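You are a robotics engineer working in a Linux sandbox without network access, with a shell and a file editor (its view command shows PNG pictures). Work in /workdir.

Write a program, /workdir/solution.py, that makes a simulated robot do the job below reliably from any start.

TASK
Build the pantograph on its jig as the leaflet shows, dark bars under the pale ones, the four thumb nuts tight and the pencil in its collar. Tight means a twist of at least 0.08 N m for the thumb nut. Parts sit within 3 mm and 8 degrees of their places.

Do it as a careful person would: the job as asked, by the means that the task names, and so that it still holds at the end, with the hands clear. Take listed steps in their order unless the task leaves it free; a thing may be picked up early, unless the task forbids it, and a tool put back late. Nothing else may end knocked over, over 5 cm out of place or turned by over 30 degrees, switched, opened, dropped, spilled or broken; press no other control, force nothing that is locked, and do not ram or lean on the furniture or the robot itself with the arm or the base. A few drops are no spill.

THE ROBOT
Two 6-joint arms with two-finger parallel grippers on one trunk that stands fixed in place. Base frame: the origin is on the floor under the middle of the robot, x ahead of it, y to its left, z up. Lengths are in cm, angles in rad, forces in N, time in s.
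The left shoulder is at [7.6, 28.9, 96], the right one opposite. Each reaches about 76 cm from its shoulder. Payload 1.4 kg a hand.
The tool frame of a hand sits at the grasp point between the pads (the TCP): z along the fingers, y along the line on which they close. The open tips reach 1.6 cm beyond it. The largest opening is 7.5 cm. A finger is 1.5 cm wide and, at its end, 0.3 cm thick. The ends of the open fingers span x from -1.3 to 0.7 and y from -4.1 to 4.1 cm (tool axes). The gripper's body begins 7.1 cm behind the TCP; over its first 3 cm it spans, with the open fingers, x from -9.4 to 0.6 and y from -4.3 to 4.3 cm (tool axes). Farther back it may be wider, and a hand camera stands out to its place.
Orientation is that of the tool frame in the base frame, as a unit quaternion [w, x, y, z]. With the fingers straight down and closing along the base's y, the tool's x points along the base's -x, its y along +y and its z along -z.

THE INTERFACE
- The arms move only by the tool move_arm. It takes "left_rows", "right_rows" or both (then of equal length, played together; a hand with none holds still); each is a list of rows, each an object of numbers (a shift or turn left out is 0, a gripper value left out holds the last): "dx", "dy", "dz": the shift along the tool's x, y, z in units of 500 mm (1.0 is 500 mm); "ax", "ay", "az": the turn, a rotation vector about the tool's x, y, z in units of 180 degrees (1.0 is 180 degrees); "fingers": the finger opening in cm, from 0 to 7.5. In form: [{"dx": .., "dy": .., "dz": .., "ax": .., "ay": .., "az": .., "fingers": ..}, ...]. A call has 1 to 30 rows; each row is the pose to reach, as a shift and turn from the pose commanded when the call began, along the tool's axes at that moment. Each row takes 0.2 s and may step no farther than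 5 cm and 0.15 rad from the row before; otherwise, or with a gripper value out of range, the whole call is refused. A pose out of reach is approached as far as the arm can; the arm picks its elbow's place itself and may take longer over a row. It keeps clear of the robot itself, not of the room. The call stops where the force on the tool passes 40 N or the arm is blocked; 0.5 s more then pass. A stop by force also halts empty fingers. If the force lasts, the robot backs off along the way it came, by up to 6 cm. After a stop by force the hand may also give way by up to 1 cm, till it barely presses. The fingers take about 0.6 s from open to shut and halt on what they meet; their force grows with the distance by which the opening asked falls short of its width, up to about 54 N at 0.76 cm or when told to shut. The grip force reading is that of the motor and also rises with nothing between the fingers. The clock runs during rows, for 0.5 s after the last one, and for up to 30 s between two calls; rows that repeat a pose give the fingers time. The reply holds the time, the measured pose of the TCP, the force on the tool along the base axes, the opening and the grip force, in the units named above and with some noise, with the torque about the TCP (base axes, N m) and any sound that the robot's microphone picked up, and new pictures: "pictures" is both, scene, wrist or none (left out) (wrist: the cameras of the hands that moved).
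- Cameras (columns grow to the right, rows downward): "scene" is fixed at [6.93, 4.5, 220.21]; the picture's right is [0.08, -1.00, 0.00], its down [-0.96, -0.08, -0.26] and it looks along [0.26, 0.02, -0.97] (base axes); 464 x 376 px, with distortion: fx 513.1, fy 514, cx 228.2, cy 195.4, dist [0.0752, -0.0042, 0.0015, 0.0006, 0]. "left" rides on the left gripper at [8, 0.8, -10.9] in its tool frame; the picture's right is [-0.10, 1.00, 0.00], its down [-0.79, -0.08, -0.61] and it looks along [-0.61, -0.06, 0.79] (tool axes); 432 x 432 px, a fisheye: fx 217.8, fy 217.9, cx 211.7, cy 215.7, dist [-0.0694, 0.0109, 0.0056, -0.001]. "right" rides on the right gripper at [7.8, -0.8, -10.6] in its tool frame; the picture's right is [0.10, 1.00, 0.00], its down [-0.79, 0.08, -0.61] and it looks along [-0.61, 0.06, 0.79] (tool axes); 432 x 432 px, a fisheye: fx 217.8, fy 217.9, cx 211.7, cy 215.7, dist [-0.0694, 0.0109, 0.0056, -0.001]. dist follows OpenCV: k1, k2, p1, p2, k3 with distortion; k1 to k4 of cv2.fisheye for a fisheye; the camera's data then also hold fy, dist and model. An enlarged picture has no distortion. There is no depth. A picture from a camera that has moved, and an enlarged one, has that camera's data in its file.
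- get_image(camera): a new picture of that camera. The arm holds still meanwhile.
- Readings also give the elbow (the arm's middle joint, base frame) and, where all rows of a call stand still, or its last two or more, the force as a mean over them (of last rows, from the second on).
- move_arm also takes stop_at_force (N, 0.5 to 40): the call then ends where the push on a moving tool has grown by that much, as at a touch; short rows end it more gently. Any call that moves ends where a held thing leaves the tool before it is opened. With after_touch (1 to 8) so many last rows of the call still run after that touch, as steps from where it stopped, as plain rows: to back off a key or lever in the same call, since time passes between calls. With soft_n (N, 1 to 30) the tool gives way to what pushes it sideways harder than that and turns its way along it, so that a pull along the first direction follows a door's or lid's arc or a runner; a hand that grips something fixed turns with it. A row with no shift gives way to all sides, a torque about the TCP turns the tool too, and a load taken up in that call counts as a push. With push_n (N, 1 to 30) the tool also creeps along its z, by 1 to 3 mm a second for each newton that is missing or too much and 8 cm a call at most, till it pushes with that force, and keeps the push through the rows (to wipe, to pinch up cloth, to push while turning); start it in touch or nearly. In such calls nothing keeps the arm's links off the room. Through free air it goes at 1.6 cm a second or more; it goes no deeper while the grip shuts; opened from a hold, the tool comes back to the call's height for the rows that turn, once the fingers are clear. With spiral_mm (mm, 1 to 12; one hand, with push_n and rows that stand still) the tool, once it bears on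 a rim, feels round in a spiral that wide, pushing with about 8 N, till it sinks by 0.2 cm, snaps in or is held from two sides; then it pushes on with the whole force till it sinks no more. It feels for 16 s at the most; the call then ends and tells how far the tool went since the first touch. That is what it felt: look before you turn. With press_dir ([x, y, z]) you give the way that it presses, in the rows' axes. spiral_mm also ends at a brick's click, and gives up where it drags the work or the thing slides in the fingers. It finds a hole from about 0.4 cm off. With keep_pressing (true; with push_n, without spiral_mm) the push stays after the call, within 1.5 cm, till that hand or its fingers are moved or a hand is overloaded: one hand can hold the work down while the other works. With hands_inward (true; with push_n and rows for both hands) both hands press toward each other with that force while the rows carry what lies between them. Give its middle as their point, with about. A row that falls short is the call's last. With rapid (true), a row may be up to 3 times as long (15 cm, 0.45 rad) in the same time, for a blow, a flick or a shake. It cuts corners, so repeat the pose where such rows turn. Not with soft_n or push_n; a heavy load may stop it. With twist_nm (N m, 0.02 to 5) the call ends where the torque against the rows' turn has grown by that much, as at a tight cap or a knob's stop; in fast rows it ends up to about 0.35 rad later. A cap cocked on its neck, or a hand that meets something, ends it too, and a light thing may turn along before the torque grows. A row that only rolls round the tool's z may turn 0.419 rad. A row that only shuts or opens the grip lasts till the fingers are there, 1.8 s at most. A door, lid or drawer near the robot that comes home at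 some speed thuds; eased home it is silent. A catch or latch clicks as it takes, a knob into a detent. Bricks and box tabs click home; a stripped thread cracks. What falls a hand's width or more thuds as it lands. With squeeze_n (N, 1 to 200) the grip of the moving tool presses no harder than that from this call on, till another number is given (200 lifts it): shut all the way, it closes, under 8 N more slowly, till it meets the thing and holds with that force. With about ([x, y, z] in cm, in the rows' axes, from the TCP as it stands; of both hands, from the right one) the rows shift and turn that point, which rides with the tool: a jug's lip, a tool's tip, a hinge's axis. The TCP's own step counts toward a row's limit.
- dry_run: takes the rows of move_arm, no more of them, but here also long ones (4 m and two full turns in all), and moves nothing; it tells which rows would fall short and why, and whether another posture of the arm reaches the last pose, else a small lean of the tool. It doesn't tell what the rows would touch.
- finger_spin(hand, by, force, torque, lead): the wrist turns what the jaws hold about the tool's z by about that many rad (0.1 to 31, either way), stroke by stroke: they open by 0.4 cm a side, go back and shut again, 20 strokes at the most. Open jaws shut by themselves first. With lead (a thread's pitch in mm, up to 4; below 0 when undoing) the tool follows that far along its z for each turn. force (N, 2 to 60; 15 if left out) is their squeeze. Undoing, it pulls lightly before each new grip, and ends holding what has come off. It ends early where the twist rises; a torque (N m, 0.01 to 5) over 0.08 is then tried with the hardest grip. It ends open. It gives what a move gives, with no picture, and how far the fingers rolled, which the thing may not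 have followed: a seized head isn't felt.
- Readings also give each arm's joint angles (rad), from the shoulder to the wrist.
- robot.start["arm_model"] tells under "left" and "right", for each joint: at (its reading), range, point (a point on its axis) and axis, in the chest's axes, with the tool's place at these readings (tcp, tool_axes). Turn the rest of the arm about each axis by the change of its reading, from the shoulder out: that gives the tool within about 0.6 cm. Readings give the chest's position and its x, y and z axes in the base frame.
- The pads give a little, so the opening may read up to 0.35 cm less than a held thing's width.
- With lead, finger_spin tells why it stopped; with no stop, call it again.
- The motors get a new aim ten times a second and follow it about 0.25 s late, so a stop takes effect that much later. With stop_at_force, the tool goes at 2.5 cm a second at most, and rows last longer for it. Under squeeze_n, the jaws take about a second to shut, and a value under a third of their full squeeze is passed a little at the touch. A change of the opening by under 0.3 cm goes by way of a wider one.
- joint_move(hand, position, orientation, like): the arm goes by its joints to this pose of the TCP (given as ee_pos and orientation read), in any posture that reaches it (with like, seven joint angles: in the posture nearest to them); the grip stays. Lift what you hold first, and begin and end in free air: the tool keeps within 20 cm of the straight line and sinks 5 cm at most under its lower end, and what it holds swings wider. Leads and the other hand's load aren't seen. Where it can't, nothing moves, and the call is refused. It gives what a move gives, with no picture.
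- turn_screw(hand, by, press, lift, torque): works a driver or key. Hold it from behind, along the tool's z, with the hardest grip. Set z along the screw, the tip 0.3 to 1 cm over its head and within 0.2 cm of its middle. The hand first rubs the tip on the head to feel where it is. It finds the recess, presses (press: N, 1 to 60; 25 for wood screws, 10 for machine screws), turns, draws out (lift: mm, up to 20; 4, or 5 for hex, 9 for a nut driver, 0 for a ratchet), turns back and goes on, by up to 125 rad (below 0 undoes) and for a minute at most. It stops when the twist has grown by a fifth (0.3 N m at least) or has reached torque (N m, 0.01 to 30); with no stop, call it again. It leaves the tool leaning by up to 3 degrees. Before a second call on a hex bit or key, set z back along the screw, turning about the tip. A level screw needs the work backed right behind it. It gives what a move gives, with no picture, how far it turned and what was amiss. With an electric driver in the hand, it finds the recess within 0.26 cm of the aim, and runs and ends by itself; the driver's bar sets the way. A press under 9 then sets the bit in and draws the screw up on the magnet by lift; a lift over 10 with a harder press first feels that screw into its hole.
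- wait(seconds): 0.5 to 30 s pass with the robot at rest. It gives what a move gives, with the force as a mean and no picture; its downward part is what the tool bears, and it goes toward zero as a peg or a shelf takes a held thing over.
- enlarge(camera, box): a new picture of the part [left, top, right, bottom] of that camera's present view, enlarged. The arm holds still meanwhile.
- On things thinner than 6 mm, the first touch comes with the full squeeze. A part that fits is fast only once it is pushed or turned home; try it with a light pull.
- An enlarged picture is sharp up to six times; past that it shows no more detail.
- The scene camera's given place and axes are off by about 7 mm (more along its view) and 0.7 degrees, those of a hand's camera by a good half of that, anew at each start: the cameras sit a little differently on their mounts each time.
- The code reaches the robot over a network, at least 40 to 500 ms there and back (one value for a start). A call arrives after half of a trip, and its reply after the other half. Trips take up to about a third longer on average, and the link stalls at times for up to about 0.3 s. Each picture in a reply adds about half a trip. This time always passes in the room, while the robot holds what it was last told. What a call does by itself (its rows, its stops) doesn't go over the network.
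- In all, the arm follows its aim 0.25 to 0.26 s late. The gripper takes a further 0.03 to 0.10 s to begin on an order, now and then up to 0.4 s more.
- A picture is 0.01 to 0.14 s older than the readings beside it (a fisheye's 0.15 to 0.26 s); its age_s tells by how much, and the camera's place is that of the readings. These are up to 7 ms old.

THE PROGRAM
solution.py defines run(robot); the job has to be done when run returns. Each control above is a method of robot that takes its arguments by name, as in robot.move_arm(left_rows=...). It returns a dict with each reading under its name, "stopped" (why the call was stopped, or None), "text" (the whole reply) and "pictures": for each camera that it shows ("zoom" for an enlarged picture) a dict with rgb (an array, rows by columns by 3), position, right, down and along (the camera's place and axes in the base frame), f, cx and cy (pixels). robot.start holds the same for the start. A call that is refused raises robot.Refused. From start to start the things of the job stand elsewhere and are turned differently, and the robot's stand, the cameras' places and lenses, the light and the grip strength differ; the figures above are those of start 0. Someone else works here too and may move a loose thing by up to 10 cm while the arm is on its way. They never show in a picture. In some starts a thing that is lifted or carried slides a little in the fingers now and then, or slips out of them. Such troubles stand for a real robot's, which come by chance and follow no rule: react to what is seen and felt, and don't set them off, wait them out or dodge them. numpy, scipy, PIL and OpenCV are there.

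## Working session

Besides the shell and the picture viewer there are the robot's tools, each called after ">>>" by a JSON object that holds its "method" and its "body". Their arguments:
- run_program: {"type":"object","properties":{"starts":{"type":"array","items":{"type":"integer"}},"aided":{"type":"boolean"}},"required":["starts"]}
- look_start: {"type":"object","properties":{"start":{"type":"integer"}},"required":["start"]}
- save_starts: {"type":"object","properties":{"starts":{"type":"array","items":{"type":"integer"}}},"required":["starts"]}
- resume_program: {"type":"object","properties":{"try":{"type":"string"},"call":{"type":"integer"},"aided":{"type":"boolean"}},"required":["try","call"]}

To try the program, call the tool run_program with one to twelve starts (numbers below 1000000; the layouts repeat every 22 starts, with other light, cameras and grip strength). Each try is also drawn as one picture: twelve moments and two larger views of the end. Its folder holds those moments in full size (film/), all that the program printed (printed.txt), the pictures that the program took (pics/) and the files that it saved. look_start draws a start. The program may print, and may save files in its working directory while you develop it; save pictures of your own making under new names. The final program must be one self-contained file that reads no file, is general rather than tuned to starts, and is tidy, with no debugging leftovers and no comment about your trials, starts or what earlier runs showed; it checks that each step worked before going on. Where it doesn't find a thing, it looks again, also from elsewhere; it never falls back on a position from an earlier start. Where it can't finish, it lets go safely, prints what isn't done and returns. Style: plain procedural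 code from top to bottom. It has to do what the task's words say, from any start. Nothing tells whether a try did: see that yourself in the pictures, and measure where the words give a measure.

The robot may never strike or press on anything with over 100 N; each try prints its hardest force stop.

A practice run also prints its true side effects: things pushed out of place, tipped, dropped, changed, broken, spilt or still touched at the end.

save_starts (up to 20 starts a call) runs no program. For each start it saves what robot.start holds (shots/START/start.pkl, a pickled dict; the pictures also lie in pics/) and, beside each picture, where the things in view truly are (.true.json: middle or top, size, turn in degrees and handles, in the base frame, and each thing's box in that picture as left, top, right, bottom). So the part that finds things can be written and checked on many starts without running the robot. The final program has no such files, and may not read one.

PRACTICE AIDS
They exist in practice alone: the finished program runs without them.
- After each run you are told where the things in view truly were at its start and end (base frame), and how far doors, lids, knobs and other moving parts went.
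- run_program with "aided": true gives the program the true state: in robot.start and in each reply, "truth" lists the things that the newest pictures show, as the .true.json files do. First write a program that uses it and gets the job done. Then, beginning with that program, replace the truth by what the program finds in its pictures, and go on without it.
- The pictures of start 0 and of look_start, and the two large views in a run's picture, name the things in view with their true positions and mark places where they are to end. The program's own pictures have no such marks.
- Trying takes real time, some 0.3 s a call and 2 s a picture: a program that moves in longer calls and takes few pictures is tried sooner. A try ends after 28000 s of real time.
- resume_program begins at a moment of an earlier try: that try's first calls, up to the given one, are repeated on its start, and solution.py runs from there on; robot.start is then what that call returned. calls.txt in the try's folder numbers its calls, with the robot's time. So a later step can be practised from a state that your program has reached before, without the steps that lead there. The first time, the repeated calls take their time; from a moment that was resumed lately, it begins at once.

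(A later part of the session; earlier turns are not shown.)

```bash
cd /workdir; cat src/50_look.py src/55_find.py
```

```text
# ---------------------------------------------------------------- looking

SEEN = 0.35    # the share of a thing's edges that must be met for it to count as seen


def shape_of(name):
    kind = things[name]["kind"]
    if kind == "hand":
        return hand_shape(round(arms[name]["opening"], 2))
    return SHAPES.get("held post" if kind == "post" and things[name]["carrier"] in arms else kind)


def picture(hand, box=None):
    """What a hand's camera sees, or a box of that enlarged, once the arm has come to rest."""
    if not cell["pictures"]:
        time.sleep(0.25)
    if (hand, box) not in cell["pictures"]:
        robot = cell["robot"]
        reply = robot.enlarge(camera=hand, box=list(box)) if box else robot.get_image(camera=hand)
        cell["pictures"][hand, box] = reply["pictures"]["zoom" if box else hand]
    return cell["pictures"][hand, box]


def close_up(hand, place, radius):
    """An enlarged picture round a place in the base frame, in a list that is empty if it is out of view."""
    lens = cell["robot"].start["pictures"][hand]
    point = apply(inv(where(hand + " camera")), place)
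    pixel, size = project(lens, point), np.array(lens["rgb"].shape[1::-1])
    if point[2] < 1 or not in_picture(lens, pixel):
        return []
    half = np.clip(lens["f"] * radius / norm(point) / size[0], 1 / 12, 1 / 4) * size
    middle = np.clip(pixel, half, size - half)
    return [picture(hand, tuple(np.r_[middle - half, middle + half].astype(int).tolist()))]


def match(hand, name, pics, moved=0.0):
    """Fits a thing to pictures. Gives the share of its edges that are met, and what could be learnt."""
    frame, H = relation(name, hand + " camera")
    view = unit(frame[:3, 3]) @ frame[:3, :3]
    noise = spread(0.012, 0.012, 0.012, 0.1, 0.1, 0.05)
    if things[name]["kind"] in ("jig", *BARS):
        noise[:3, :3] += np.outer(view, view) * (0.003 * norm(frame[:3, 3])) ** 2
    else:
        noise += block_diag(np.outer(view, view) * (0.01 * norm(frame[:3, 3])) ** 2, np.eye(3) * 0.007 ** 2)
    before = H @ cell["doubt"] @ H.T + noise + moved
    to_camera = inv(where(hand + " camera"))
    others = [(shape_of(body), to_camera @ where(body)) for body in things if body != name and shape_of(body)]
    found, after, met = fit(pics, frame, [(shape_of(name), pose())], others, before) if pics else (frame, before, 0.0)
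    return met, (H, before, untwist(inv(frame) @ found), after)


def at_pads(name, hand, doubt):
    """A covariance given along the tool's axes between the fingertips, in a part's frame."""
    to_part = adjoint(where(hand, name) @ shift(0, 0, 1.2))
    return to_part @ doubt @ to_part.T


def stray(name):
    """The doubt about a thing that may have slid in the fingers, sit high on the jig or have been nudged."""
    thing = things[name]
    if thing["carrier"] in arms:
        return at_pads(name, thing["carrier"], spread(0.15, 0.01, 0.15, 0.3, 3, 0.3))
    if thing["carrier"] == "jig":
        return spread(0.04, 0.04, 0.25, 1.5, 1.5, 0.5)
    if name == "jig":
        return spread(0.2, 0.2, 0.01, 0.02, 0.02, 0.7)
    return along_axes(where(name), spread(0.2, 0.2, 0.03, 0.5, 0.5, 3))


def observe(hand, name, pics, strays=(0, 1, 4)):
    """Learns a thing's pose from pictures, allowing that it has moved if it fits clearly better so. Is it seen?"""
    fits = []
    for size in strays:
        moved = stray(name) * size ** 2
        met, lesson = match(hand, name, pics, moved)
        surprise = lesson[2] @ inv(lesson[1]) @ lesson[2]
        fits.append((met - 0.09 * len(fits) - 0.004 * max(surprise - 20, 0), moved, lesson))
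    score, moved, lesson = max(fits, key=lambda option: option[0])
    if score > SEEN:
        loosen(name, moved)
        learn(*lesson)
    return score > SEEN


def pictures_of(hand, name):
    """The pictures that show a thing best from where a hand is."""
    kind = things[name]["kind"]
    if kind == "jig":
        return [picture(hand)] + close_up(hand, where(name)[:3, 3], 16)
    if kind in BARS:
        near = np.clip(where(hand, name)[0, 3], -PITCH / 2, PITCH / 2) * (len(BARS[kind]) > 2)
        return [picture(hand)] + close_up(hand, apply(where(name), (near, 0, BAR)), 8)
    height, radius = {"post": (2.2, 3.2), "nut": (0.8, 2.6)}.get(kind, (4.5, 5.5))
    return close_up(hand, apply(where(name), (0, 0, height)), radius)


def look_at(hand, name, **options):
    return observe(hand, name, pictures_of(hand, name), **options)


def look_round(hand, point=None):
    """Takes the hand's bearings from the jig, with a close-up of one point, and notes where the table is bare."""
    pics = close_up(hand, apply(where("jig"), [*POINTS[point], BOARD]), 3.5) if point else []
    seen = observe(hand, "jig", [picture(hand)] + pics)
    if seen:
        maps, weight = from_above(hand, TABLE)
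        cell["table"] += [maps["table"] * weight, weight]
    return seen


# ---------------------------------------------------------------- finding things

GRID, CORNER, CELLS = 0.25, np.array([5.0, -85.0]), (320, 680)    # a map of the table, seen from above
PLACES = CORNER + GRID * np.moveaxis(np.indices(CELLS), 0, 2)

# How things look from above: their material, and the length, width and height of the patch that it makes.
PATCHES = {"jig": ("wood", 37, 23, BOARD), "long dark bar": ("dark", 24.9, 2, BAR), "long pale bar": ("wood", 24.9, 2, BAR),
           "short dark bar": ("dark", 13.7, 2, BAR), "short pale bar": ("wood", 13.7, 2, BAR),
           "pencil in block": ("red", 4, 0.8, 6.5), "pencil": ("red", 7, 0.7, 0.4),
           "post": ("black", 2.6, 1.8, 1.1), "nut": ("brass", 2, 2, 1.0)}
LOOKOUTS = [(0, 0), (0, -28), (0, 28), (-14, -12), (-14, 12), (12, -14), (12, 14), (-14, -36), (12, -36), (-14, 40), (12, 40)]


def map_cells(points):
    return tuple(np.clip(np.round((points[..., :2] - CORNER) / GRID), 0, np.subtract(CELLS, 1)).astype(int).T)


def paint(image, corners, value):
    """Fills the convex outline of some places on a map."""
    cv2.fillConvexPoly(image, cv2.convexHull(np.round((corners[:, 1::-1] - CORNER[::-1]) / GRID).astype(np.int32)), value)


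def disc(radius):
    return cv2.getStructuringElement(cv2.MORPH_ELLIPSE, (2 * round(radius / GRID) + 1,) * 2)


def onto_level(eye, points, level):
    """Where the lines of sight through some points meet a level."""
    return eye + (points - eye) * (eye[2] - level) / np.maximum(eye[2] - points[..., 2:], 0.3)


def ramp(x, nothing, full):
    return np.clip((x - nothing) / (full - nothing), 0, 1)


def from_above(hand, level):
    """Maps of the materials that a hand's camera sees, and of how well it sees each place past the known things."""
    pic, camera = picture(hand), where(hand + " camera")
    eye = camera[:3, 3]
    pixels = project(pic, apply(inv(camera), np.dstack([PLACES, np.full(CELLS, level)])))
    slant = np.arctan2(norm(PLACES - eye[:2], axis=2), eye[2] - level)
    covered = np.zeros(CELLS, np.uint8)
    for name in filter(shape_of, things):
        for body in shape_of(name)["solids"][name == "jig":]:
            paint(covered, onto_level(eye, apply(where(name), body["corners"]), level), 1)
    weight = in_picture(pic, pixels) * ramp(slant, 1.15, 0.7) * (cv2.dilate(covered, disc(0.4)) == 0)
    logs = np.log(sample(pic["rgb"], pixels) + 10.0)
    seen = logs[in_picture(pic, pixels) & (slant < 1.45)]
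    if len(seen) < 100:
        return dict.fromkeys(("table", *(patch[0] for patch in PATCHES.values())), 0 * weight), 0 * weight
    lightest = seen[seen[:, 2] > np.percentile(seen[:, 2], 97) - 0.3]
    unclipped = lightest[lightest[:, 0] <= max(np.log(255), np.percentile(lightest[:, 0], 10))]
    red, green, blue = np.moveaxis(logs - np.median(unclipped, 0), 2, 0)
    light, warmth, yellow = (red + green + blue) / 3, red - blue, 2 * green - red - blue
    dark = ramp(warmth, 0.1, 0.25) * ramp(light, -0.3, -0.5) * ramp(yellow, 0.05, -0.08)
    return dict(table=ramp(warmth, 0.25, 0.12) * ramp(light, -0.65, -0.45), dark=dark,
                wood=ramp(warmth, 0.12, 0.25) * ramp(red, -0.8, -0.5) * ramp(yellow, -0.15, -0.03) * (1 - dark),
                black=ramp(light, -0.55, -1.0) * ramp(warmth, 0.4, 0.2),
                brass=ramp(warmth, 0.55, 0.8) * ramp(yellow, -0.05, 0.15),
                red=ramp(warmth, 0.3, 0.6) * ramp(yellow, -0.22, -0.4)), weight


def patches(hand, kind):
    """Places on the lines of sight to patches that look like a thing, with their directions; the best first."""
    material, length, width, height = PATCHES[kind]
    level = TABLE + height + (kind in BARS)
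    maps, weight = from_above(hand, level)
    image, ground = maps[material] * (weight > 0), np.maximum(maps["table"], maps["wood"] * (material != "wood"))
    layers = np.float32([image, (1 - ground) * (weight > 0), np.maximum(image, (weight == 0) * ("short" in kind))])
    rim = 2.0 if kind == "jig" else 1.0
    size = round((np.hypot(length, width) / 2 + 3) / GRID)
    x, y = np.mgrid[-size:size + 1, -size:size + 1] * GRID
    yaws = np.linspace(0, np.pi, int(min(2.5 * length, 60)), endpoint=False)
    scores = []
    for yaw in yaws:
        past, beside = abs(x * np.cos(yaw) + y * np.sin(yaw)) - length / 2, abs(y * np.cos(yaw) - x * np.sin(yaw)) - width / 2
        out = np.maximum(past, beside)
        inside, near, far, ends = (area / area.sum() for area in (
            out <= 0, abs(out / rim - 0.6) < 0.4, abs(out - 1.6) < 0.6, (beside < -0.2) & (abs(past - 1.7) < 0.8)))
        kernels = (inside - near, -0.5 * far, -1.6 * ends * (kind in BARS))
        scores.append(sum(cv2.filter2D(layer, -1, kernel) for layer, kernel in zip(layers, kernels) if kernel.any()))
    best, found = np.max(scores, 0), []
    if kind != "jig":
        best[(weight < 0.4) | on_board(PLACES) & (material == "wood")] = 0
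    least = 0.52 if kind == "jig" else 0.44 if kind in BARS else 0.3
    while best.max() > least and len(found) < (8 if kind in ("post", "nut") else 2):
        at = np.unravel_index(best.argmax(), CELLS)
        found.append((np.r_[PLACES[at], level], yaws[np.argmax([score[at] for score in scores])]))
        best[norm(PLACES - PLACES[at], axis=2) < (2.4 if kind in ("post", "nut") else max(4, width / 2))] = 0
    return found


def on_board(places, margin=0.0):
    jig = where("jig")
    return (abs((places[..., :2] - jig[:2, 3]) @ jig[:2, :2]) < np.subtract([18.5, 11.5], margin)).all(-1)


def guesses(kind, eye, place, yaw):
    """The poses that a thing may have if it makes a patch at a place, and the doubt about each."""
    height = PATCHES[kind][3]
    if kind == "jig" or kind in BARS:
        doubt = spread(50, 50, 0.01, 0.05, 0.05, 5) if kind == "jig" else spread(50, 50, 1, 1, 1, 3)
        turns = (0, np.pi) if kind in ("jig", "long pale bar") else (0,)
        return [(upright(place - [0, 0, height], yaw + turn), doubt) for turn in turns]
    level = TABLE + BOARD * on_board(onto_level(eye, place, TABLE + BOARD + height))
    foot = onto_level(eye, place, level + height) - [0, 0, height]
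    poses = []
    for rest in RESTS[kind]:
        turns = range(0, 360, 30) if abs(rest[2, 2]) < 0.5 else (0, 30, 60) if kind == "post" else (0,)
        poses += [upright(foot, yaw + np.radians(turn)) @ rest for turn in turns]
    return [(T, along_axes(T, spread(50, 50, 0.02, 0.2, 0.2, 10))) for T in poses]


def suppose(hand, name, kind, T, doubt):
    """Puts a thing into the belief, on the line of sight from a hand's camera."""
    put(name, kind, None, T, doubt)
    frame = where(name, hand + " camera")
    view = unit(frame[:3, 3]) @ frame[:3, :3]
    across = 1.5 if kind == "jig" else 0.3 if kind in ("post", "nut") else 0.6
    tell(name, hand + " camera", frame, block_diag(np.eye(3) * across ** 2 + np.outer(view, view) * 1e3, np.eye(3) * 10))


def identify(hand, name, kind, place, yaw):
    """Takes a close look at a patch and, if it is the thing, keeps that in the belief."""
    options = guesses(kind, where(hand + " camera")[:3, 3], place, yaw)
    earlier = things.get(name)
    suppose(hand, name, kind, *options[0])
    pics, shares = pictures_of(hand, name), []
    for option in options:
        suppose(hand, name, kind, *option)
        shares.append(match(hand, name, pics)[0] - 0.08 * (option[0][2, 2] < 0.5))
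    suppose(hand, name, kind, *options[np.argmax(shares)])
    if max(shares) > 0.48 and observe(hand, name, pics, (0,)):
        return True
    if earlier:
        put(name, kind, None, earlier["pose"], spread(1, 1, 0.01, 0.05, 0.05, 2))
    else:
        del things[name]
    return False


def missing():
    """The parts that aren't known to be anywhere, as pairs of a name and a kind."""
    parts = [(bar, bar) for bar in sorted(BARS)] + [("pencil", "pencil in block"), ("pencil", "pencil")]
    parts += [(f"{kind} {k}", kind) for kind in ("post", "nut") for k in range(len(SOCKETS))]
    return [(name, kind) for name, kind in parts if name not in things]


def discover(hand):
    """Looks for all missing parts in a hand's view."""
    for kind in dict.fromkeys(kind for _, kind in missing()):
        for place, yaw in patches(hand, kind):
            name = next((name for name, other in missing() if other == kind), None)
            if name and identify(hand, name, kind, place, yaw) and kind == "pencil in block":
                put("block", "block", name, pose(), spread(0.1, 0.1, 0.01, 0.1, 0.1, 0.1))
                hand_over("block", None, 0)
                things[name]["kind"] = "pencil"
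                hand_over(name, None, spread(0.05, 0.05, 0.03, 1, 1, 0), raised(where(name), 0.5))


def overlook(place, hand=None):
    """Brings the camera of the nearer hand to where it sees the table round a place. Gives the hand."""
    hand = hand or min(HANDS, key=lambda hand: norm(place - arms[hand]["base"][:2, 3]))
    base = arms[hand]["base"][:2, 3]
    away = np.clip(place, [25, -60], [70, 60]) - base
    tip = base + unit(away) * np.clip(norm(away) - 6, 26, 48)
    park(other(hand))
    travel(hand, pinch([*tip, TABLE + 19], np.arctan2(away[1], away[0]), 0.3), None if arms[hand]["holds"] else 7.5)
    return hand


def find_jig(near):
    for offset, by in itertools.product(LOOKOUTS[:5], (None, *HANDS)):
        if by is None or offset == (0, 0):
            hand = overlook(near + offset, by)
            if any(identify(hand, "jig", "jig", place, yaw) for place, yaw in patches(hand, "jig")):
                return hand
    raise Mishap("the jig isn't to be seen")


def search(near, found):
    """Looks over the table from one place after another till found() holds."""
    for offset in LOOKOUTS:
        if found():
            break
        hand = overlook(near + offset)
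        look_round(hand)
        discover(hand)
```

```bash
cd /workdir; cat src/60_plan.py src/90_run.py dev_tail.py
```

```text
# ---------------------------------------------------------------- planning

PLATE = (18.0, 48.0)    # how far ahead and aside the gripper must keep from the plate that the arms stand on
TILTS = np.radians([0, 8, 16, 22, 28, 33, 38, 42, 46, -15])


def relief(without, margin, farthest=0.0):
    """The heights of all that stands about, widened by a margin; the leaflet is a slope behind the work."""
    bodies = [apply(where(name), body["corners"]) for name, thing in things.items()
              if thing["kind"] in SHAPES and name not in without and thing["carrier"] not in arms
              for body in SHAPES[thing["kind"]]["solids"]]
    heights = np.full(CELLS, TABLE, np.float32)
    for corners in sorted(bodies, key=lambda corners: corners[:, 2].max()):
        paint(heights, corners, corners[:, 2].max())
    foot = max(where("jig")[0, 3] + 15 if "jig" in things else 0, farthest + 2.5)
    return np.maximum(cv2.dilate(heights, disc(margin)), TABLE + 2.5 * (PLACES[..., 0] - foot))


@functools.cache
def hand_points(opening):
    """Points on the fingers, and a little outside the gripper's body and its camera."""
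    points = [(x, side * (opening / 2 + y), z) for side in (-1, 1) for z in np.arange(1.55, -6.5, -0.5)
              for x in np.linspace(0.55 + 0.1 * (1.55 - z), -0.75 - 1.15 * (1.55 - z), int(7 - 2 * z))
              for y in (0, 0.25 + 0.3 * (1.55 - z))]
    points += box(np.arange(-10, 1.6, 0.7), np.arange(-5.25, 5.3, 0.7), [-5.8])
    points += box(np.arange(1.5, 7, 0.7), np.arange(-2.1, 2.2, 0.7), [-9.5])
    points += box(np.arange(7, 10.6, 0.7), np.arange(-2.1, 2.2, 0.7), [-9.8, -13])
    points = np.array(points + box([-12, -4], [-4, 4], [-14, -22]))
    return points[points[:, 0] + points[:, 2] < np.where(points[:, 2] < -9, -0.6, 9)]


def headroom(points, heights):
    return (points[:, 2] - heights[map_cells(points)]).min()


def pinch(tip, yaw, tilt):
    """The tool's pose with the fingertips at a place, leaning back by tilt from straight down."""
    x = -0.1 + 0.65 * np.clip(tilt / 0.7, -1, 1)
    lowest = ((0.55 if tilt > 0 else -0.75) - x) * np.sin(tilt)
    return upright(np.add(tip, [0, 0, lowest]), yaw) @ pose(rotation([0, np.pi - tilt, 0])) @ shift(-x, 0, -1.6)


def backed(hand, T, height, back=None):
    """A pose raised, and drawn a little toward the arm's base."""
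    away = T[:2, 3] - arms[hand]["base"][:2, 3]
    back = height * np.clip((norm(away) - 35) / 80, 0, 0.3) if back is None else back
    return shift(*(-back * unit(away)), height) @ T


def turns_of(kind):
    """The turns that leave a part looking the same."""
    count = {"post": 4, "nut": 24, "pencil": 24, "long pale bar": 1}.get(kind, 2)
    return [upright((0, 0, 0), 2 * np.pi * k / count) for k in range(count)]


def grips_of(kind, rests):
    """Poses of the tool in a part's frame, for a part that is upright or rests in one of these ways."""
    if kind in BARS:
        places = (0, -2.5, 2.5) if "short" in kind else (-8.4, -5.6, -2.8, 2.8, 5.6, 8.4)
        yaws = (0, np.pi) if kind == "long pale bar" else (0,)
        return [pinch((x, 0, 0.06), yaw, tilt) for x in places for yaw in yaws for tilt in TILTS]
    height = {"post": 1.25, "nut": 0.35, "pencil": 6.0}[kind]
    grips = [pinch((0, 0, height), 0, tilt) for tilt in TILTS]
    grips += [upright((0, 0, 0), yaw) @ pinch((-0.35 * (kind == "nut"), 0, height), 0, tilt)
              for yaw in np.radians([0, 5, 10] if kind == "nut" else [0]) for tilt in np.radians([49, 51, 53, 58])]
    if kind == "post":
        grips += [pinch((0, 0, BLOCK + 0.25), yaw, tilt)
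                  for yaw in np.radians([22, 45, 68]) for tilt in np.radians([0, 22, 38, 44, 51])]
    place = {"post": (0.5, 0, 0.3), "nut": (0, 0, 0.25), "pencil": (1, 0, 0.06)}[kind]
    return grips + [inv(rest) @ pinch(place, yaw, tilt) for rest in rests if rest[2, 2] < 0.5
                    for yaw in (0, np.pi) for tilt in np.radians([-40, -32, 0, 20, 35, 50])]


def by_stud(kind, grip):
    return kind == "post" and grip[2, 3] > BLOCK + 1.3


def stance_cost(hand, T, opening, maps):
    """How awkward a pose of the tool is; endless if it is out of reach or the hand would hit something."""
    if T[2, 2] > -0.4 or norm(T[:2, 3] - arms[hand]["base"][:2, 3]) > 76:
        return np.inf
    q = joints_for(hand, T)
    if leeway(q) < -0.05:
        return np.inf
    spare = min(leeway(q), leeway(joints_for(hand, backed(hand, T, 8))))
    points = apply(T, hand_points(opening))
    room = headroom(points, maps[0])
    on_robot = (points[:, 0] + 0.4 * np.maximum(hand_points(opening)[:, 0], 0) < PLATE[0]) & (abs(points[:, 1]) < PLATE[1])
    if spare < -0.05 or room < -0.3 or (on_robot & (points[:, 2] < arms[hand]["base"][2, 3])).any():
        return np.inf
    return (1.5 * lean(T) ** 2 + 0.4 * q[5] ** 2 + 1.5 * (q[4] - np.pi / 2) ** 2 + 20 * max(0.3 - spare, 0) ** 2
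            + 1.5 * (headroom(points, maps[1]) < -0.05) + 15 * (spare < 0) + 30 * (room < -0.05))


def surroundings(name, T):
    return [relief([name], margin, T[0, 3]) for margin in (0.25, 1.0)]


def best_stance(hand, kind, T, grip, maps):
    """The cost of holding a part in a pose with a grip, and the turn of the part that suits best."""
    return min(((stance_cost(hand, T @ turn @ grip, WIDTHS[kind] + 1.4, maps), turn) for turn in turns_of(kind)),
               key=lambda option: option[0])


def stances(kind, grips, T, maps):
    """For each hand and grip, the cost of holding a part in a pose, and the turn of the part that suits best."""
    costs, turns = zip(*[best_stance(hand, kind, T, grip, maps) for hand in HANDS for grip in grips])
    return np.array(costs), turns


def resting_places(name, rests):
    """Yields poses in which a part can be laid on the bare table or board, the handiest for both arms first."""
    kind, heights = things[name]["kind"], relief([name], 1.5)
    votes, views = cell["table"]
    bare = cv2.erode((votes > 0.5 * views + 0.1).astype(np.uint8), disc(1.0)) > 0
    outline = SHAPES[kind]["edges"][::5, :3]
    sockets = apply(where("jig"), [[*POINTS[socket], 0] for socket in SOCKETS])
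    options = [(np.hypot(max(x, 30) - 6, abs(y) + 30) + 0.1 * abs(x - 30) + 6 * abs(np.cos(yaw)) * (kind in BARS), x, y, yaw, k)
               for x in range(24, 60) for y in range(-36, 37, 2) for k, rest in enumerate(rests)
               for yaw in np.radians(range(0, 360 // len(turns_of(kind)), 15) if abs(rest[2, 2]) > 0.5 else range(0, 360, 30))]
    taken = []
    for _, x, y, yaw, k in sorted(options):
        points = apply(upright((x, y, 0), yaw) @ rests[k], outline)
        under, board = map_cells(points), on_board(points, 1.5).all()
        clear = norm(sockets[:, None, :2] - points[:, :2], axis=2).min() > 2.5 if board else bare[under].all()
        if clear and heights[under].max() < TABLE + BOARD * board + 0.15:
            key = np.array([x, y, 8 * yaw, 9 * k])
            if all(norm(key - earlier) >= 3 for earlier in taken):
                taken.append(key)
                yield upright((x, y, TABLE + BOARD * board), yaw) @ rests[k]


def plan_move(name, goal):
    """The hand and grip to take a part with, and where to set it down for another grip if that serves better."""
    kind, start = things[name]["kind"], where(name)
    rests = [rest for rest in RESTS[kind] if rest[2, 2] > start[2, 2] - 0.8]
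    grips = grips_of(kind, rests)
    options = list(itertools.product(HANDS, range(len(grips))))
    extra = np.array([0.02 * grips[k][0, 3] ** 2 + 3 * by_stud(kind, grips[k]) + 1.5 * cell["used"].get((name, hand, k), 0)
                      for hand, k in options])
    at_start, turns = stances(kind, grips, start, surroundings(name, start))
    at_goal = stances(kind, grips, goal, surroundings(name, goal))[0]
    at_goal += [6 * lean(grips[k]) ** 2 + 8 * by_stud(kind, grips[k]) for _, k in options]
    places, maps = resting_places(name, rests), surroundings(name, pose())
    stops, between, onward = [None], np.zeros((0, len(options))), at_goal[None]
    for enough in (4, 15, 15, 30, 30, 30) if np.isfinite(at_start.min()) and np.isfinite(at_goal.min()) else ():
        if (at_start + extra + onward).min() < enough:
            break
        for T in itertools.islice(places, 14 * len(rests)):
            stops.append(T)
            between = np.vstack([between, stances(kind, grips, T, maps)[0]])
        for _ in range(4):
            from_stop = 2 + (between + extra + onward.min(0)).min(1)
            onward = np.vstack([at_goal, between + from_stop[:, None]])
    costs = at_start + extra + onward
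    stop, option = np.unravel_index(costs.argmin(), costs.shape)
    hand, k = options[option]
    return dict(cost=costs.min(), name=name, hand=hand, grip=turns[option] @ grips[k], stop=stops[stop], key=(name, hand, k))


def travel(hand, T, fingers=None):
    """Takes the tool to a pose in free air, no higher over the things between than is safe."""
    arm, start = arms[hand], where(hand)
    points = hand_points(4.0)
    if arm["holds"]:
        points = np.r_[points, apply(where(arm["holds"], hand), shape_of(arm["holds"])["edges"][::3, :3])]
    heights = relief([], 2.0, max(apply(U, points[points[:, 2] > 0])[:, 0].max() for U in (start, T)))
    routes = []
    for rise, back in itertools.product((0, 2, 4, 7, 10, 14), (0, 2, 6, 12)):
        top = max(start[2, 3], T[2, 3]) + rise
        vias = [backed(hand, U, top - U[2, 3], back * (norm(U[:2, 3] - arm["base"][:2, 3]) > 30 + back)) for U in (start, T)]
        a, b = (joints_for(hand, via) for via in vias)
        swing = list(np.linspace(a, b, 2 + int(abs(b - a).max() / 0.08)))
        room = min(headroom(apply(tool_at(hand, q, np.zeros(6)), points), heights) for q in swing)
        cost = rise + 0.5 * back + 100 * max(1.5 - room, 0) + 1e4 * max(-min(leeway(a), leeway(b)), 0)
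        routes.append((cost, vias, swing))
    _, vias, swing = min(routes, key=lambda route: route[0])
    path = [arm["joints"]]
    for q in straight(hand, start, vias[0], 3) + swing[1:-1] + straight(hand, vias[1], vias[1], 3) + straight(hand, vias[1], T, 3):
        if abs(q - path[-1]).max() > 0.01:
            path.append(q)
    follow(hand, path + [joints_for(hand, T)] * (len(path) == 1), fingers)


def parking(hand):
    """A pose up and out to a hand's own side."""
    side = 1 if hand == "left" else -1
    return pinch(arms[hand]["base"][:3, 3] + [18, 10 * side, -2], 0.4 * side, 0)


def park(hand):
    if norm(difference(parking(hand), where(hand))[:3]) > 4:
        travel(hand, parking(hand))


def other(hand):
    return HANDS[1 - HANDS.index(hand)]


# ---------------------------------------------------------------- the job

def calibrate(hand):
    """Looks at the fingers and the jig from three places, which tells the errors of an arm and its camera."""
    park(other(hand))
    away = where("jig")[:2, 3] - arms[hand]["base"][:2, 3]
    for reach, height, yaw, opening in ((-14, 18, 0, 6.0), (-8, 14, 0.7, 3.0), (-12, 13, -0.7, 4.5)):
        place = arms[hand]["base"][:2, 3] + unit(away) * np.clip(norm(away) + reach, 24, 56 + reach)
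        travel(hand, pinch([*place, TABLE + height], np.arctan2(away[1], away[0]) + yaw, 0.2), opening)
        observe(hand, hand, close_up(hand, apply(where(hand), (0, 0, -1)), 2.5 + opening / 2), (0,))
        expect(look_round(hand) or look_at(hand, "jig") or yaw, "the jig isn't where it was")


def survey():
    for hand in HANDS:
        aim_anew(hand)
        glide(hand, parking(hand), step=4)
    find_jig(np.array([48.0, 0.0]))
    for hand in HANDS:
        calibrate(hand)
    search(where("jig")[:2, 3], lambda: not missing())


def clear_hands():
    """Sees what the hands still hold, and lifts them out of the work."""
    for hand, arm in arms.items():
        low = where(hand)[2, 3] < TABLE + 12
        if arm["holds"]:
            shut(hand, 200)
            if arm["opening"] < 0.25:
                forget(arm["holds"])
                arm["holds"] = None
        elif low:
            release(hand, min(arm["opening"] + 1.4, max(arm["opening"], 3.8)))
        if low:
            glide(hand, raised(where(hand), 3), backed(hand, where(hand), 7), touching=True)
        aim_anew(hand)


def take_stock():
    """Checks from above where the jig is and that the uppermost parts on it are in place; seeks what was lost."""
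    hand = overlook(where("jig")[:2, 3])
    if not look_at(hand, "jig"):
        hand = find_jig(where("jig")[:2, 3])
    for k, step in enumerate(STEPS):
        if step in cell["mounted"] and not any(set(step[1]) & set(later[1]) for later in STEPS[k + 1:] if later in cell["mounted"]):
            hand = confirm(hand, step)
    if "last seen" in cell:
        search(cell.pop("last seen"), lambda: not missing())


def undone():
    return [step for step in STEPS if step not in cell["mounted"]
            or (step[0] == "nut" and cell["mounted"][step] not in cell["tight"])]


def attempt(action, *arguments):
    """Does something and tells whether it worked."""
    try:
        action(*arguments)
    except (Mishap, cell["robot"].Refused) as trouble:
        print("Trouble:", str(trouble).split(";")[0])
        say("TROUBLE", trouble)
        return False
    return True


def build():
    tries = dict.fromkeys(STEPS, 0)
    while undone() and tries[undone()[0]] < 12:
        step = undone()[0]
        tries[step] += 1
        if not attempt(tighten if step in cell["mounted"] else mount, step) or not undone():
            any(attempt(clear_hands) and attempt(take_stock) for _ in range(4))


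def run(robot):
    begin(robot)
    if any(attempt(survey) for _ in range(3)):
        build()
    for hand, arm in arms.items():
        if arm["holds"] and not attempt(lay_down, hand):
            attempt(clear_hands)
        attempt(park, hand)
    for kind, points in undone():
        print("Not done:", kind, "at", " and ".join(points))


# ================= DEV ONLY
import pickle, time, traceback, copy
np.set_printoptions(suppress=True, linewidth=220, precision=3)
LOG = []
def say(*a): DEV['troubles'] = DEV.get('troubles', 0) + (str(a[0]) == 'TROUBLE'); print(f"[{DEV['n']} {DEV['t']:.0f}s]", *a, file=open('say.txt', 'a'))
DEV = dict(n=0, t=0, truth=[])
class Proxy:
    def __init__(s, r): s._r = r; s.start = r.start; s.Refused = r.Refused
    def __getattr__(s, name):
        def f(**kw):
            if DEV['t'] > 3100 or DEV.get('troubles', 0) > 9: raise RuntimeError('dev limit')
            r = getattr(s._r, name)(**kw); DEV['n'] += 1; DEV['t'] = r.get('t', DEV['t'])
            if r.get('truth'): DEV['truth'] = r['truth']
            for k, p in r['pictures'].items():
                p['id'] = f"{DEV['n']}_{k}"
            LOG.append(dict(k='call', n=DEV['n'], name=name, kw={k: (len(v) if 'rows' in k else v) for k, v in kw.items()}, r={k: v for k, v in r.items() if k != 'pictures'},
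                            pics={p['id']: dict(p, rgb=cv2.imencode('.jpg', p['rgb'], [1, 97, cv2.IMWRITE_JPEG_SAMPLING_FACTOR, cv2.IMWRITE_JPEG_SAMPLING_FACTOR_444])[1]) for p in r['pictures'].values()}))
            if 'sound' in r['text'] or 'out of reach' in r['text']: say('NOTE', [x[:200] for x in r['text'].split('\n') if 'sound' in x or 'out of reach' in x])
            if r.get('stopped'): say('STOPPED', name, r['stopped'])
            return r
        return f
_match, _observe, _send, _home_in, _learn, _identify, _patches = match, observe, send, home_in, learn, identify, patches
def match(hand, name, pics, moved=0.0):
    C = inv(where(hand + ' camera')); met, lesson = _match(hand, name, pics, moved); f = C @ where(name)
    scene = {o: (things[o]['kind'], arms[o]['opening'] if o in arms else None, C @ where(o)) for o in things if shape_of(o)}
    DEV.setdefault('m', []).append((lesson[0], dict(k='obs', n=DEV['n'], name=name, pics=[p.get('id') for p in pics], scene=scene, frame=f, doubt=lesson[1], found=f @ twist(lesson[2]), after=lesson[3], met=met, camera=inv(C))))
    return met, lesson
def learn(H, *a):
    DEV['H'] = H; _learn(H, *a)
def observe(hand, name, pics, *a, **k):
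    DEV['m'] = []; seen = _observe(hand, name, pics, *a, **k)
    i = [j for j, m in enumerate(DEV['m']) if m[0] is DEV['H']][0] if seen else 0; l = DEV['m'][i][1]; v = untwist(inv(l['frame']) @ l['found']); l['T'] = where(name); LOG.append(l)
    say('  obs', hand[0], name, '' if seen else 'UNSEEN', 'STRAY%d' % i if i else '', 'met', np.round([m[1]['met'] for m in DEV['m']], 2), 'd', v[:3].round(2), np.degrees(v[3:]).round(1), f"chi {np.sqrt(v @ inv(l['doubt']) @ v):.1f} at", l['T'][:3, 3].round(2))
    return seen
def identify(hand, name, kind, place, yaw):
    DEV['m'] = ms = []; ok = _identify(hand, name, kind, place, yaw)
    if not ok: LOG.append(max((m[1] for m in ms), key=lambda l: l['met']))
    say('ident', hand[0], name, '|', kind, ok, place.round(1), np.sort(np.round([m[1]['met'] for m in ms], 2))[::-1][:3], *([where(name)[:3, 3].round(1), np.degrees([yaw_of(where(name)), np.pi - lean(where(name))]).round()] if ok else []), truth_near(kind.replace(' in block', ' stub'), place))
    return ok
def patches(hand, kind):
    out = _patches(hand, kind)
    if DEV.get('snap') != DEV['t']: DEV['snap'] = DEV['t']; snap(hand)
    return out
def snap(hand=None):
    LOG.append(dict(k='snap', n=DEV['n'], hand=hand, things=copy.deepcopy(things), arms=copy.deepcopy(arms), pics={k: p['id'] for k, p in cell['pictures'].items()},
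        cell={k: (v.astype(np.float16) if k == 'table' else copy.deepcopy(v)) for k, v in cell.items() if k not in ('robot', 'pictures')}))
_mount, _tighten = mount, tighten
def tighten(step):
    snap(); _tighten(step)
def mount(step):
    snap(); _mount(step)
def send(hand, aims, *a, **k):
    q0, a0 = arms[hand]['joints'], arms[hand]['aim']; r = _send(hand, aims, *a, **k)
    LOG.append(dict(k='send', n=DEV['n'], hand=hand, q0=q0, a0=a0, aims=aims, q=arms[hand]['joints'], T=where(hand), nudge=DEV.get('nudge'))); return r
def home_in(hand, goal, point, *a, **k):
    n = DEV['n']; e0 = miss(hand, goal, point)[0]; DEV['nudge'] = True; out = _home_in(hand, goal, point, *a, **k); DEV['nudge'] = False; e = miss(hand, goal, point)[0]
    say('  home', hand, DEV['n'] - n, 'nudges', f'{out:.1f}', 'from', e0[:3].round(2), 'to', e[:3].round(2), np.degrees(e[3:]).round(1)); return out
def truth_near(word, place):
    c = [t for t in DEV['truth'] if word in t['name']]
    if not c: return None
    t = min(c, key=lambda t: norm(np.array(t['centre']) - place)); return t['centre'][:2], t['foot_top_z'], t['yaw'], t['tilt']
def state(h): return f"lag {np.degrees(arms[h]['aim'] - arms[h]['joints']).round(1)} F {arms[h]['readings'][h + '_ft_force']} w {arms[h]['opening']}"
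_run = run
def run(robot):
    t0 = time.time(); LOG.append(dict(k='start', n=0, start=robot.start))
    try: _run(Proxy(robot))
    except Exception: say(traceback.format_exc()); print(traceback.format_exc()[-100:])
    finally:
        say('wall', time.time() - t0, 'cpu', time.process_time())
        pickle.dump(LOG, open('log.pkl', 'wb'))
```

```bash
cd /workdir; cat src/70_work.py
```

```text
# ---------------------------------------------------------------- picking and placing

def grips_well(hand, width):
    return -min(0.45, 0.6 * width) < arms[hand]["opening"] - width < 0.15


def keep_in_sight(hand, name):
    if not look_at(hand, name):
        forget(name)
        raise Mishap(name + " isn't where it was")


def pick(hand, name, grip):
    kind = things[name]["kind"]
    park(other(hand))
    travel(hand, backed(hand, where(name) @ grip, 8), WIDTHS[kind] + 1.5)
    look_round(hand)
    keep_in_sight(hand, name)
    expect(np.isfinite(stance_cost(hand, where(name) @ grip, WIDTHS[kind] + 1.4, surroundings(name, where(name)))),
           name + " can't be taken this way")
    glide(hand, raised(where(name) @ grip, {"post": 3.6, "pencil": 3.0}.get(kind, 2.2)))
    keep_in_sight(hand, name)
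    glide(hand, raised(where(name) @ grip, 0.1), step=0.7)
    look_at(hand, name)
    home_in(hand, where(name) @ grip, (0, 0, 1.2), (0.18, 0.18, 0.12, 2, 2, 3), tries=4)
    shut(hand, 200)
    expect(grips_well(hand, 0.6 if by_stud(kind, grip) else WIDTHS[kind]), name + " isn't in the fingers")
    hand_over(name, hand, at_pads(name, hand, spread(0.07, 0.3, 0.04, 3, 0.7, 5)))
    tell(name, hand, inv(grip), at_pads(name, hand, spread(9, 0.06, 9, 0.7, 90, 1)))
    arms[hand].update(holds=name, tries=0)
    glide(hand, raised(where(hand), 5 if kind == "pencil" else 3), step=1.0, touching=True)
    expect(arms[hand]["opening"] > 0.25, name + " has slipped out")
    look_at(hand, name)


def withdraw(hand):
    glide(hand, raised(where(hand), 2), backed(hand, where(hand), 5))
    aim_anew(hand)
    look_round(hand)


def let_go(hand):
    release(hand, WIDTHS[things[arms[hand]["holds"]]["kind"]] + 1.4)
    arms[hand]["holds"] = None


def lay_down(hand, place=None):
    """Sets down what a hand holds at a place or, if that doesn't suit, wherever there is room."""
    name = arms[hand]["holds"]
    kind, maps = things[name]["kind"], surroundings(name, pose())
    for T in itertools.chain([] if place is None else [place], itertools.islice(resting_places(name, RESTS[kind][:2]), 150)):
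        cost, turn = best_stance(hand, kind, T, where(hand, name), maps)
        if cost < (np.inf if T is place else 15):
            break
    else:
        raise Mishap("no room to set down " + name)
    T = T @ turn
    travel(hand, backed(hand, T @ where(hand, name), 4))
    look_round(hand)
    look_at(hand, name)
    glide(hand, raised(T @ where(hand, name), 1.0))
    glide(hand, raised(T @ where(hand, name), -0.3), step=0.4, touching=True)
    hand_over(name, None, along_axes(T, spread(0.1, 0.1, 0.2, 3, 3, 2)))
    tell(name, None, T, along_axes(T, spread(9, 9, 0.02, 0.2, 0.2, 90)))
    let_go(hand)
    withdraw(hand)
    keep_in_sight(hand, name)


# ---------------------------------------------------------------- mounting

def seat_of(kind, points):
    """A part's place on the jig; for a nut, where it rests on its thread."""
    a, b = POINTS[points[0]], POINTS[points[-1]]
    heights = {"post": SOCKET_FLOOR, "nut": NUT_LOOSE, "pencil": BOARD}
    height = heights.get(kind, SOCKET_FLOOR + BLOCK + BAR * ("pale" in kind))
    return upright([*(a + b) / 2, height], np.arctan2(*(b - a)[::-1]))


def off_seat(name, points):
    """How far, at the most, a part is beside and above its seat."""
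    kind = things[name]["kind"]
    holes = np.array([[(k - (len(points) - 1) / 2) * PITCH, 0, 0] for k in range(len(points))])
    T, seat = where(name, "jig"), seat_of(kind, points)
    off = apply(T, holes * np.sign(T[:3, 0] @ seat[:3, 0])) - apply(seat, holes)
    return norm(off[:, :2], axis=1).max(), off[:, 2].max()


def studs_under(kind, points):
    return [] if kind == "post" else [cell["mounted"]["post", (point,)] for point in points if point in SOCKETS]


def entry(kind, points, seat):
    """The pose of a part where it just begins to go into its seat (a pose on the jig), or over its studs."""
    T = where("jig") @ seat
    if kind == "post":
        return raised(T, BOARD - SOCKET_FLOOR - 0.03)
    if kind == "pencil":
        return pose(T[:3, :3], apply(where("long pale bar"), (PITCH, 0, 1.5)))
    tops = np.array([apply(where(post), (0, 0, STUD)) for post in studs_under(kind, points)])
    places = apply(where("jig"), [[*POINTS[point], 0] for point in points if point in SOCKETS])
    a, b = tops[-1] - tops[0], places[-1] - places[0]
    turn = np.arctan2(np.cross(b, a)[2], a @ b)
    return upright(tops.mean(0), turn) @ shift(*-places.mean(0)[:2], -T[2, 3]) @ T


def insert(hand, name, points, seat):
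    """Brings a held part into its seat; where it meets an edge, it is rocked, or lifted and set in anew."""
    kind, studs = things[name]["kind"], studs_under(things[name]["kind"], points)
    tolerance, above, stages, play = {
        "post": ((0.06, 0.06, 0.15, 1.5, 1.5, 2), 0.45, (0,), 0.3),
        "nut": ((0.06, 0.06, 0.15, 1.5, 1.5, 20), 0.35, (0,), 0.2),
        "pencil": ((0.1, 0.1, 0.2, 1, 1, 20), 0.9, (2.2, 0.6), 0.4)}.get(
        kind, ((0.05, 0.05, 0.15, 1.0, 1.0, 0.45), 0.4, (1.0, 0), 0.4))
    middle = np.mean([POINTS[point] for point in points if point in SOCKETS or kind == "pencil"], 0)
    middle = apply(inv(seat), [*middle, seat[2, 3]])
    socket = points[0] if kind == "post" else None

    def goal(aside=(0, 0)):
        away = seat_place - arms[hand]["base"][:2, 3]
        return shift(*(aside[0] * unit(away) + aside[1] * unit(away)[::-1] * [-1, 1]), 0) @ entry(kind, points, seat) @ where(hand, name)

    def sinks(aside, height):
        depth = entry(kind, points, seat)[2, 3] - (where("jig") @ seat)[2, 3] - height
        glide(hand, raised(goal(aside), -depth - 0.35), step=0.3, touching=True)
        say('stage', height, np.round(off_seat(name, points), 2), state(hand))
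        if off_seat(name, points)[1] > height + 0.7 * play:
            rock(hand)
        if height == stages[-1]:
            loosen("jig", 0.02 * stray("jig"))
            look_round(hand)
            if kind in BARS:
                look_at(hand, name)
        beside, over = off_seat(name, points)
        say('sunk', height, np.round([beside, over], 2), state(hand), truth_near(kind, where(name)[:3, 3]))
        return beside < 0.45 and over < height + play

    seat_place = (where("jig") @ seat)[:2, 3]
    travel(hand, backed(hand, goal(), 3.5))
    for aside in ((0, 0), (-0.05, 0), (0.1, 0), (0, 0.1), (0, -0.1), (-0.15, 0)):
        loosen(name, 0.04 * stray(name))
        expect(look_round(hand, socket), "the jig isn't where it was")
        expect(look_at(hand, name), name + " has moved in the fingers")
        for post in studs:
            loosen(post, spread(0.02, 0.02, 0.01, 0.5, 0.5, 1))
            look_at(hand, post, strays=(0,))
        if kind == "pencil":
            observe(hand, "long pale bar", close_up(hand, entry(kind, points, seat)[:3, 3], 4), (0,))
        expect(leeway(joints_for(hand, goal())) > -0.08, "the seat is out of reach with this grip")
        glide(hand, raised(goal(aside), above + 1.0))
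        glide(hand, raised(goal(aside), above + 0.1), step=0.5)
        look_round(hand, socket)
        if kind in BARS:
            look_at(hand, name)
        for _ in range(3):
            before = arms[hand]["aim"]
            home_in(hand, goal(aside), apply(where(name, hand), middle), tolerance, above, 5)
            if before is arms[hand]["aim"]:
                break
            look_round(hand)
        lower_by_shoulder(hand, apply(where(name), middle)[2] - entry(kind, points, seat)[2, 3] + 0.3)
        say('lowered', aside, difference(where(name), entry(kind, points, seat)), state(hand))
        if all(sinks(aside, height) for height in stages):
            return
        glide(hand, raised(where(hand), goal()[2, 3] + above + 1.0 - where(hand)[2, 3]), backed(hand, goal(), 3.5),
              step=0.5, touching=True)
    raise Mishap(name + " doesn't go in")


def confirm(hand, step):
    """Checks, if need be from further places, that a mounted part sits in its seat; if not, it counts as loose."""
    name, seen = cell["mounted"][step], False
    place = (where("jig") @ seat_of(*step))[:2, 3]
    for offset in (None, (0, 0), (-6, 14), (-6, -14)):
        if offset:
            hand = overlook(place + offset)
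            look_round(hand)
        if look_at(hand, name):
            seen = True
            beside, over = off_seat(name, step[1])
            say('confirm', name, np.round([beside, over], 2), truth_near(step[0], where(name)[:3, 3]))
            if beside < 0.45 and over < 0.4:
                return hand
    del cell["mounted"][step]
    if seen:
        hand_over(name, None, stray(name) / 4)
    else:
        forget(name)
    raise Mishap(name + " isn't in its seat")


def mount(step):
    """Takes a part one move further toward its seat."""
    kind, points = step
    seat = seat_of(kind, points)
    hand = next((hand for hand in HANDS if arms[hand]["holds"]), None)
    if hand is None:
        def loose():
            return [name for name, thing in things.items() if thing["kind"] == kind and thing["carrier"] is None]

        search(where("jig")[:2, 3], loose)
        expect(loose(), f"no {kind} is to be seen")
        plan = min((plan_move(name, where("jig") @ seat) for name in loose()), key=lambda plan: plan["cost"])
        say('PLAN', step, plan['key'], round(plan['cost'], 1), 'tilt', np.degrees(lean(where(plan['name']) @ plan['grip'])).round(), plan['grip'][:3, 3], None if plan['stop'] is None else untwist(plan['stop']))
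        expect(np.isfinite(plan["cost"]), f"no {kind} can be brought to its seat")
        cell["used"][plan["key"]] = cell["used"].get(plan["key"], 0) + 1
        hand = plan["hand"]
        pick(hand, plan["name"], plan["grip"])
        if plan["stop"] is not None:
            return lay_down(hand, plan["stop"])
    name, place = arms[hand]["holds"], where("jig") @ seat
    park(other(hand))
    cost, turn = best_stance(hand, kind, place, where(hand, name), surroundings(name, place))
    arms[hand]["tries"] += 1
    if things[name]["kind"] != kind or not np.isfinite(cost) or (arms[hand]["tries"] > 2 and kind != "pencil"):
        return lay_down(hand)
    insert(hand, name, points, seat @ turn)
    let_go(hand)
    doubts = {"post": spread(0.04, 0.04, 0.01, 0.2, 0.2, 1.5), "nut": spread(0.06, 0.06, 0.05, 1, 1, 1),
              "pencil": spread(0.12, 0.12, 0.05, 1.5, 1.5, 1)}
    put(name, kind, "jig", seat @ turn, doubts.get(kind, spread(0.06, 0.06, 0.03, 0.5, 0.2, 0.3)))
    cell["mounted"][step] = name
    withdraw(hand)
    confirm(hand, step)


# ---------------------------------------------------------------- the nuts

FIRM = 0.23    # N m: a reading of the twist that is well over 0.08 even with the joints' friction taken off


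def stroke_plan(name, post):
    """The hand, its tilt and the first and last yaw of the best stroke that it can turn a nut by."""
    place = where(name)[:2, 3]
    maps = [relief([name, post], 0.5)] * 2
    strokes = []
    for hand, tilt in itertools.product(HANDS, TILTS):
        away = place - arms[hand]["base"][:2, 3]
        yaws = np.arctan2(away[1], away[0]) + np.radians(np.arange(120, -121, -4))
        poses = [pinch([*place, TABLE + NUT_TIGHT + 0.35], yaw, tilt) for yaw in yaws]
        clear = [stance_cost(hand, T, 4.4, maps) < 15 for T in poses]
        for bend, worth in ((0.2, 1.0), (0.05, 0.55)):
            free = [leeway(joints_for(hand, T) - [0, 0, bend, 0, 0, 0]) > 0.03 for T in poses]
            for usable, run in itertools.groupby(zip(np.logical_and(clear, free), yaws), lambda pair: pair[0]):
                run = [yaw for _, yaw in run]
                if usable and len(run) > 5:
                    strokes.append((worth * (run[0] - run[-1]) * (1 - 0.8 * abs(tilt)), hand, tilt, run[0], run[-1]))
    expect(strokes, name + " can't be turned where it is")
    return max(strokes)[1:]


def tighten(step):
    """Turns a nut stroke by stroke till its twist rises, then sees that it is down on the bar and tries the twist."""
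    name = cell["mounted"][step]
    hand, tilt, first, last = stroke_plan(name, studs_under(*step)[0])
    say('strokes', hand, np.degrees([tilt, first, last]))

    def gap():
        return where(name, "jig")[2, 3] - NUT_TIGHT

    def at(yaw, height=0.0):
        return pinch([*where(name)[:2, 3], where("jig")[2, 3] + NUT_TIGHT + 0.55 + height], yaw, tilt)

    def approach():
        travel(hand, backed(hand, at(first), 4), 4.4)
        expect(look_round(hand) and look_at(hand, name), name + " isn't to be seen on its post")
        glide(hand, at(first, 1.8), at(first, 0.1), step=0.8)
        look_round(hand)
        look_at(hand, name)

    def swing(start, end, pace, dip, **options):
        yaws = np.linspace(start, end, 2 + int(abs(end - start) / pace))
        poses = [at(yaw, -dip * min(abs(yaw - start), 1)) for yaw in yaws]
        return follow(hand, [arms[hand]["joints"]] + through(hand, poses), rapid=True, **options)

    def turn(end, pace, squeeze, **options):
        """Grips, turns, lets go and goes back. Tells whether the nut resisted."""
        home_in(hand, at(first), (0, 0, 1.2), (0.25, 0.25, 0.2, 2.5, 2.5, 20), tries=3)
        shut(hand, squeeze)
        expect(grips_well(hand, WIDTHS["nut"]), name + " isn't between the fingers")
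        reply = swing(first, end, pace, 0.15, touching=True, **options)
        turned = (first - yaw_of(where(hand)[:, 1:]) + np.pi / 2 + 0.5) % (2 * np.pi) - 0.5
        say('turned', round(turned, 2), gap().round(2), difference(where(hand), at(first - turned))[:3].round(2), state(hand), reply[hand + '_ft_torque'], reply[hand + '_finger_force'], truth_near('nut', where(name)[:3, 3]))
        release(hand, 4.4)
        drop = np.clip(gap(), 0, THREAD * max(turned, 0) / (2 * np.pi))
        hand_over(name, "jig", spread(0.015, 0.015, drop / 2, 0.3, 0.3, 0), raised(where(name), -drop))
        loosen("jig", 0.005 * stray("jig"))
        if reply["stopped"]:
            withdraw(hand)
            approach()
        else:
            swing(first - turned, first, 0.36, 0)
        return bool(reply["stopped"]) or reply[hand + "_ft_torque"][2] > FIRM

    park(other(hand))
    approach()
    for stroke in range(int(55 / (first - last)) + 3):
        if stroke % 4 == 3:
            look_round(hand)
            look_at(hand, name)
        resists = turn(last, 0.22, 22, twist_nm=0.2) if gap() > 0.3 else turn(last, 0.14, 36, twist_nm=0.16)
        tight = resists and gap() < 0.25 and any(turn(first - angle, 0.04, 45) for angle in (0.15, 0.25))
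        if tight:
            break
    withdraw(hand)
    confirm(hand, step)
    expect(tight and gap() < 0.3, name + " isn't tight yet")
    cell["tight"].add(name)
```

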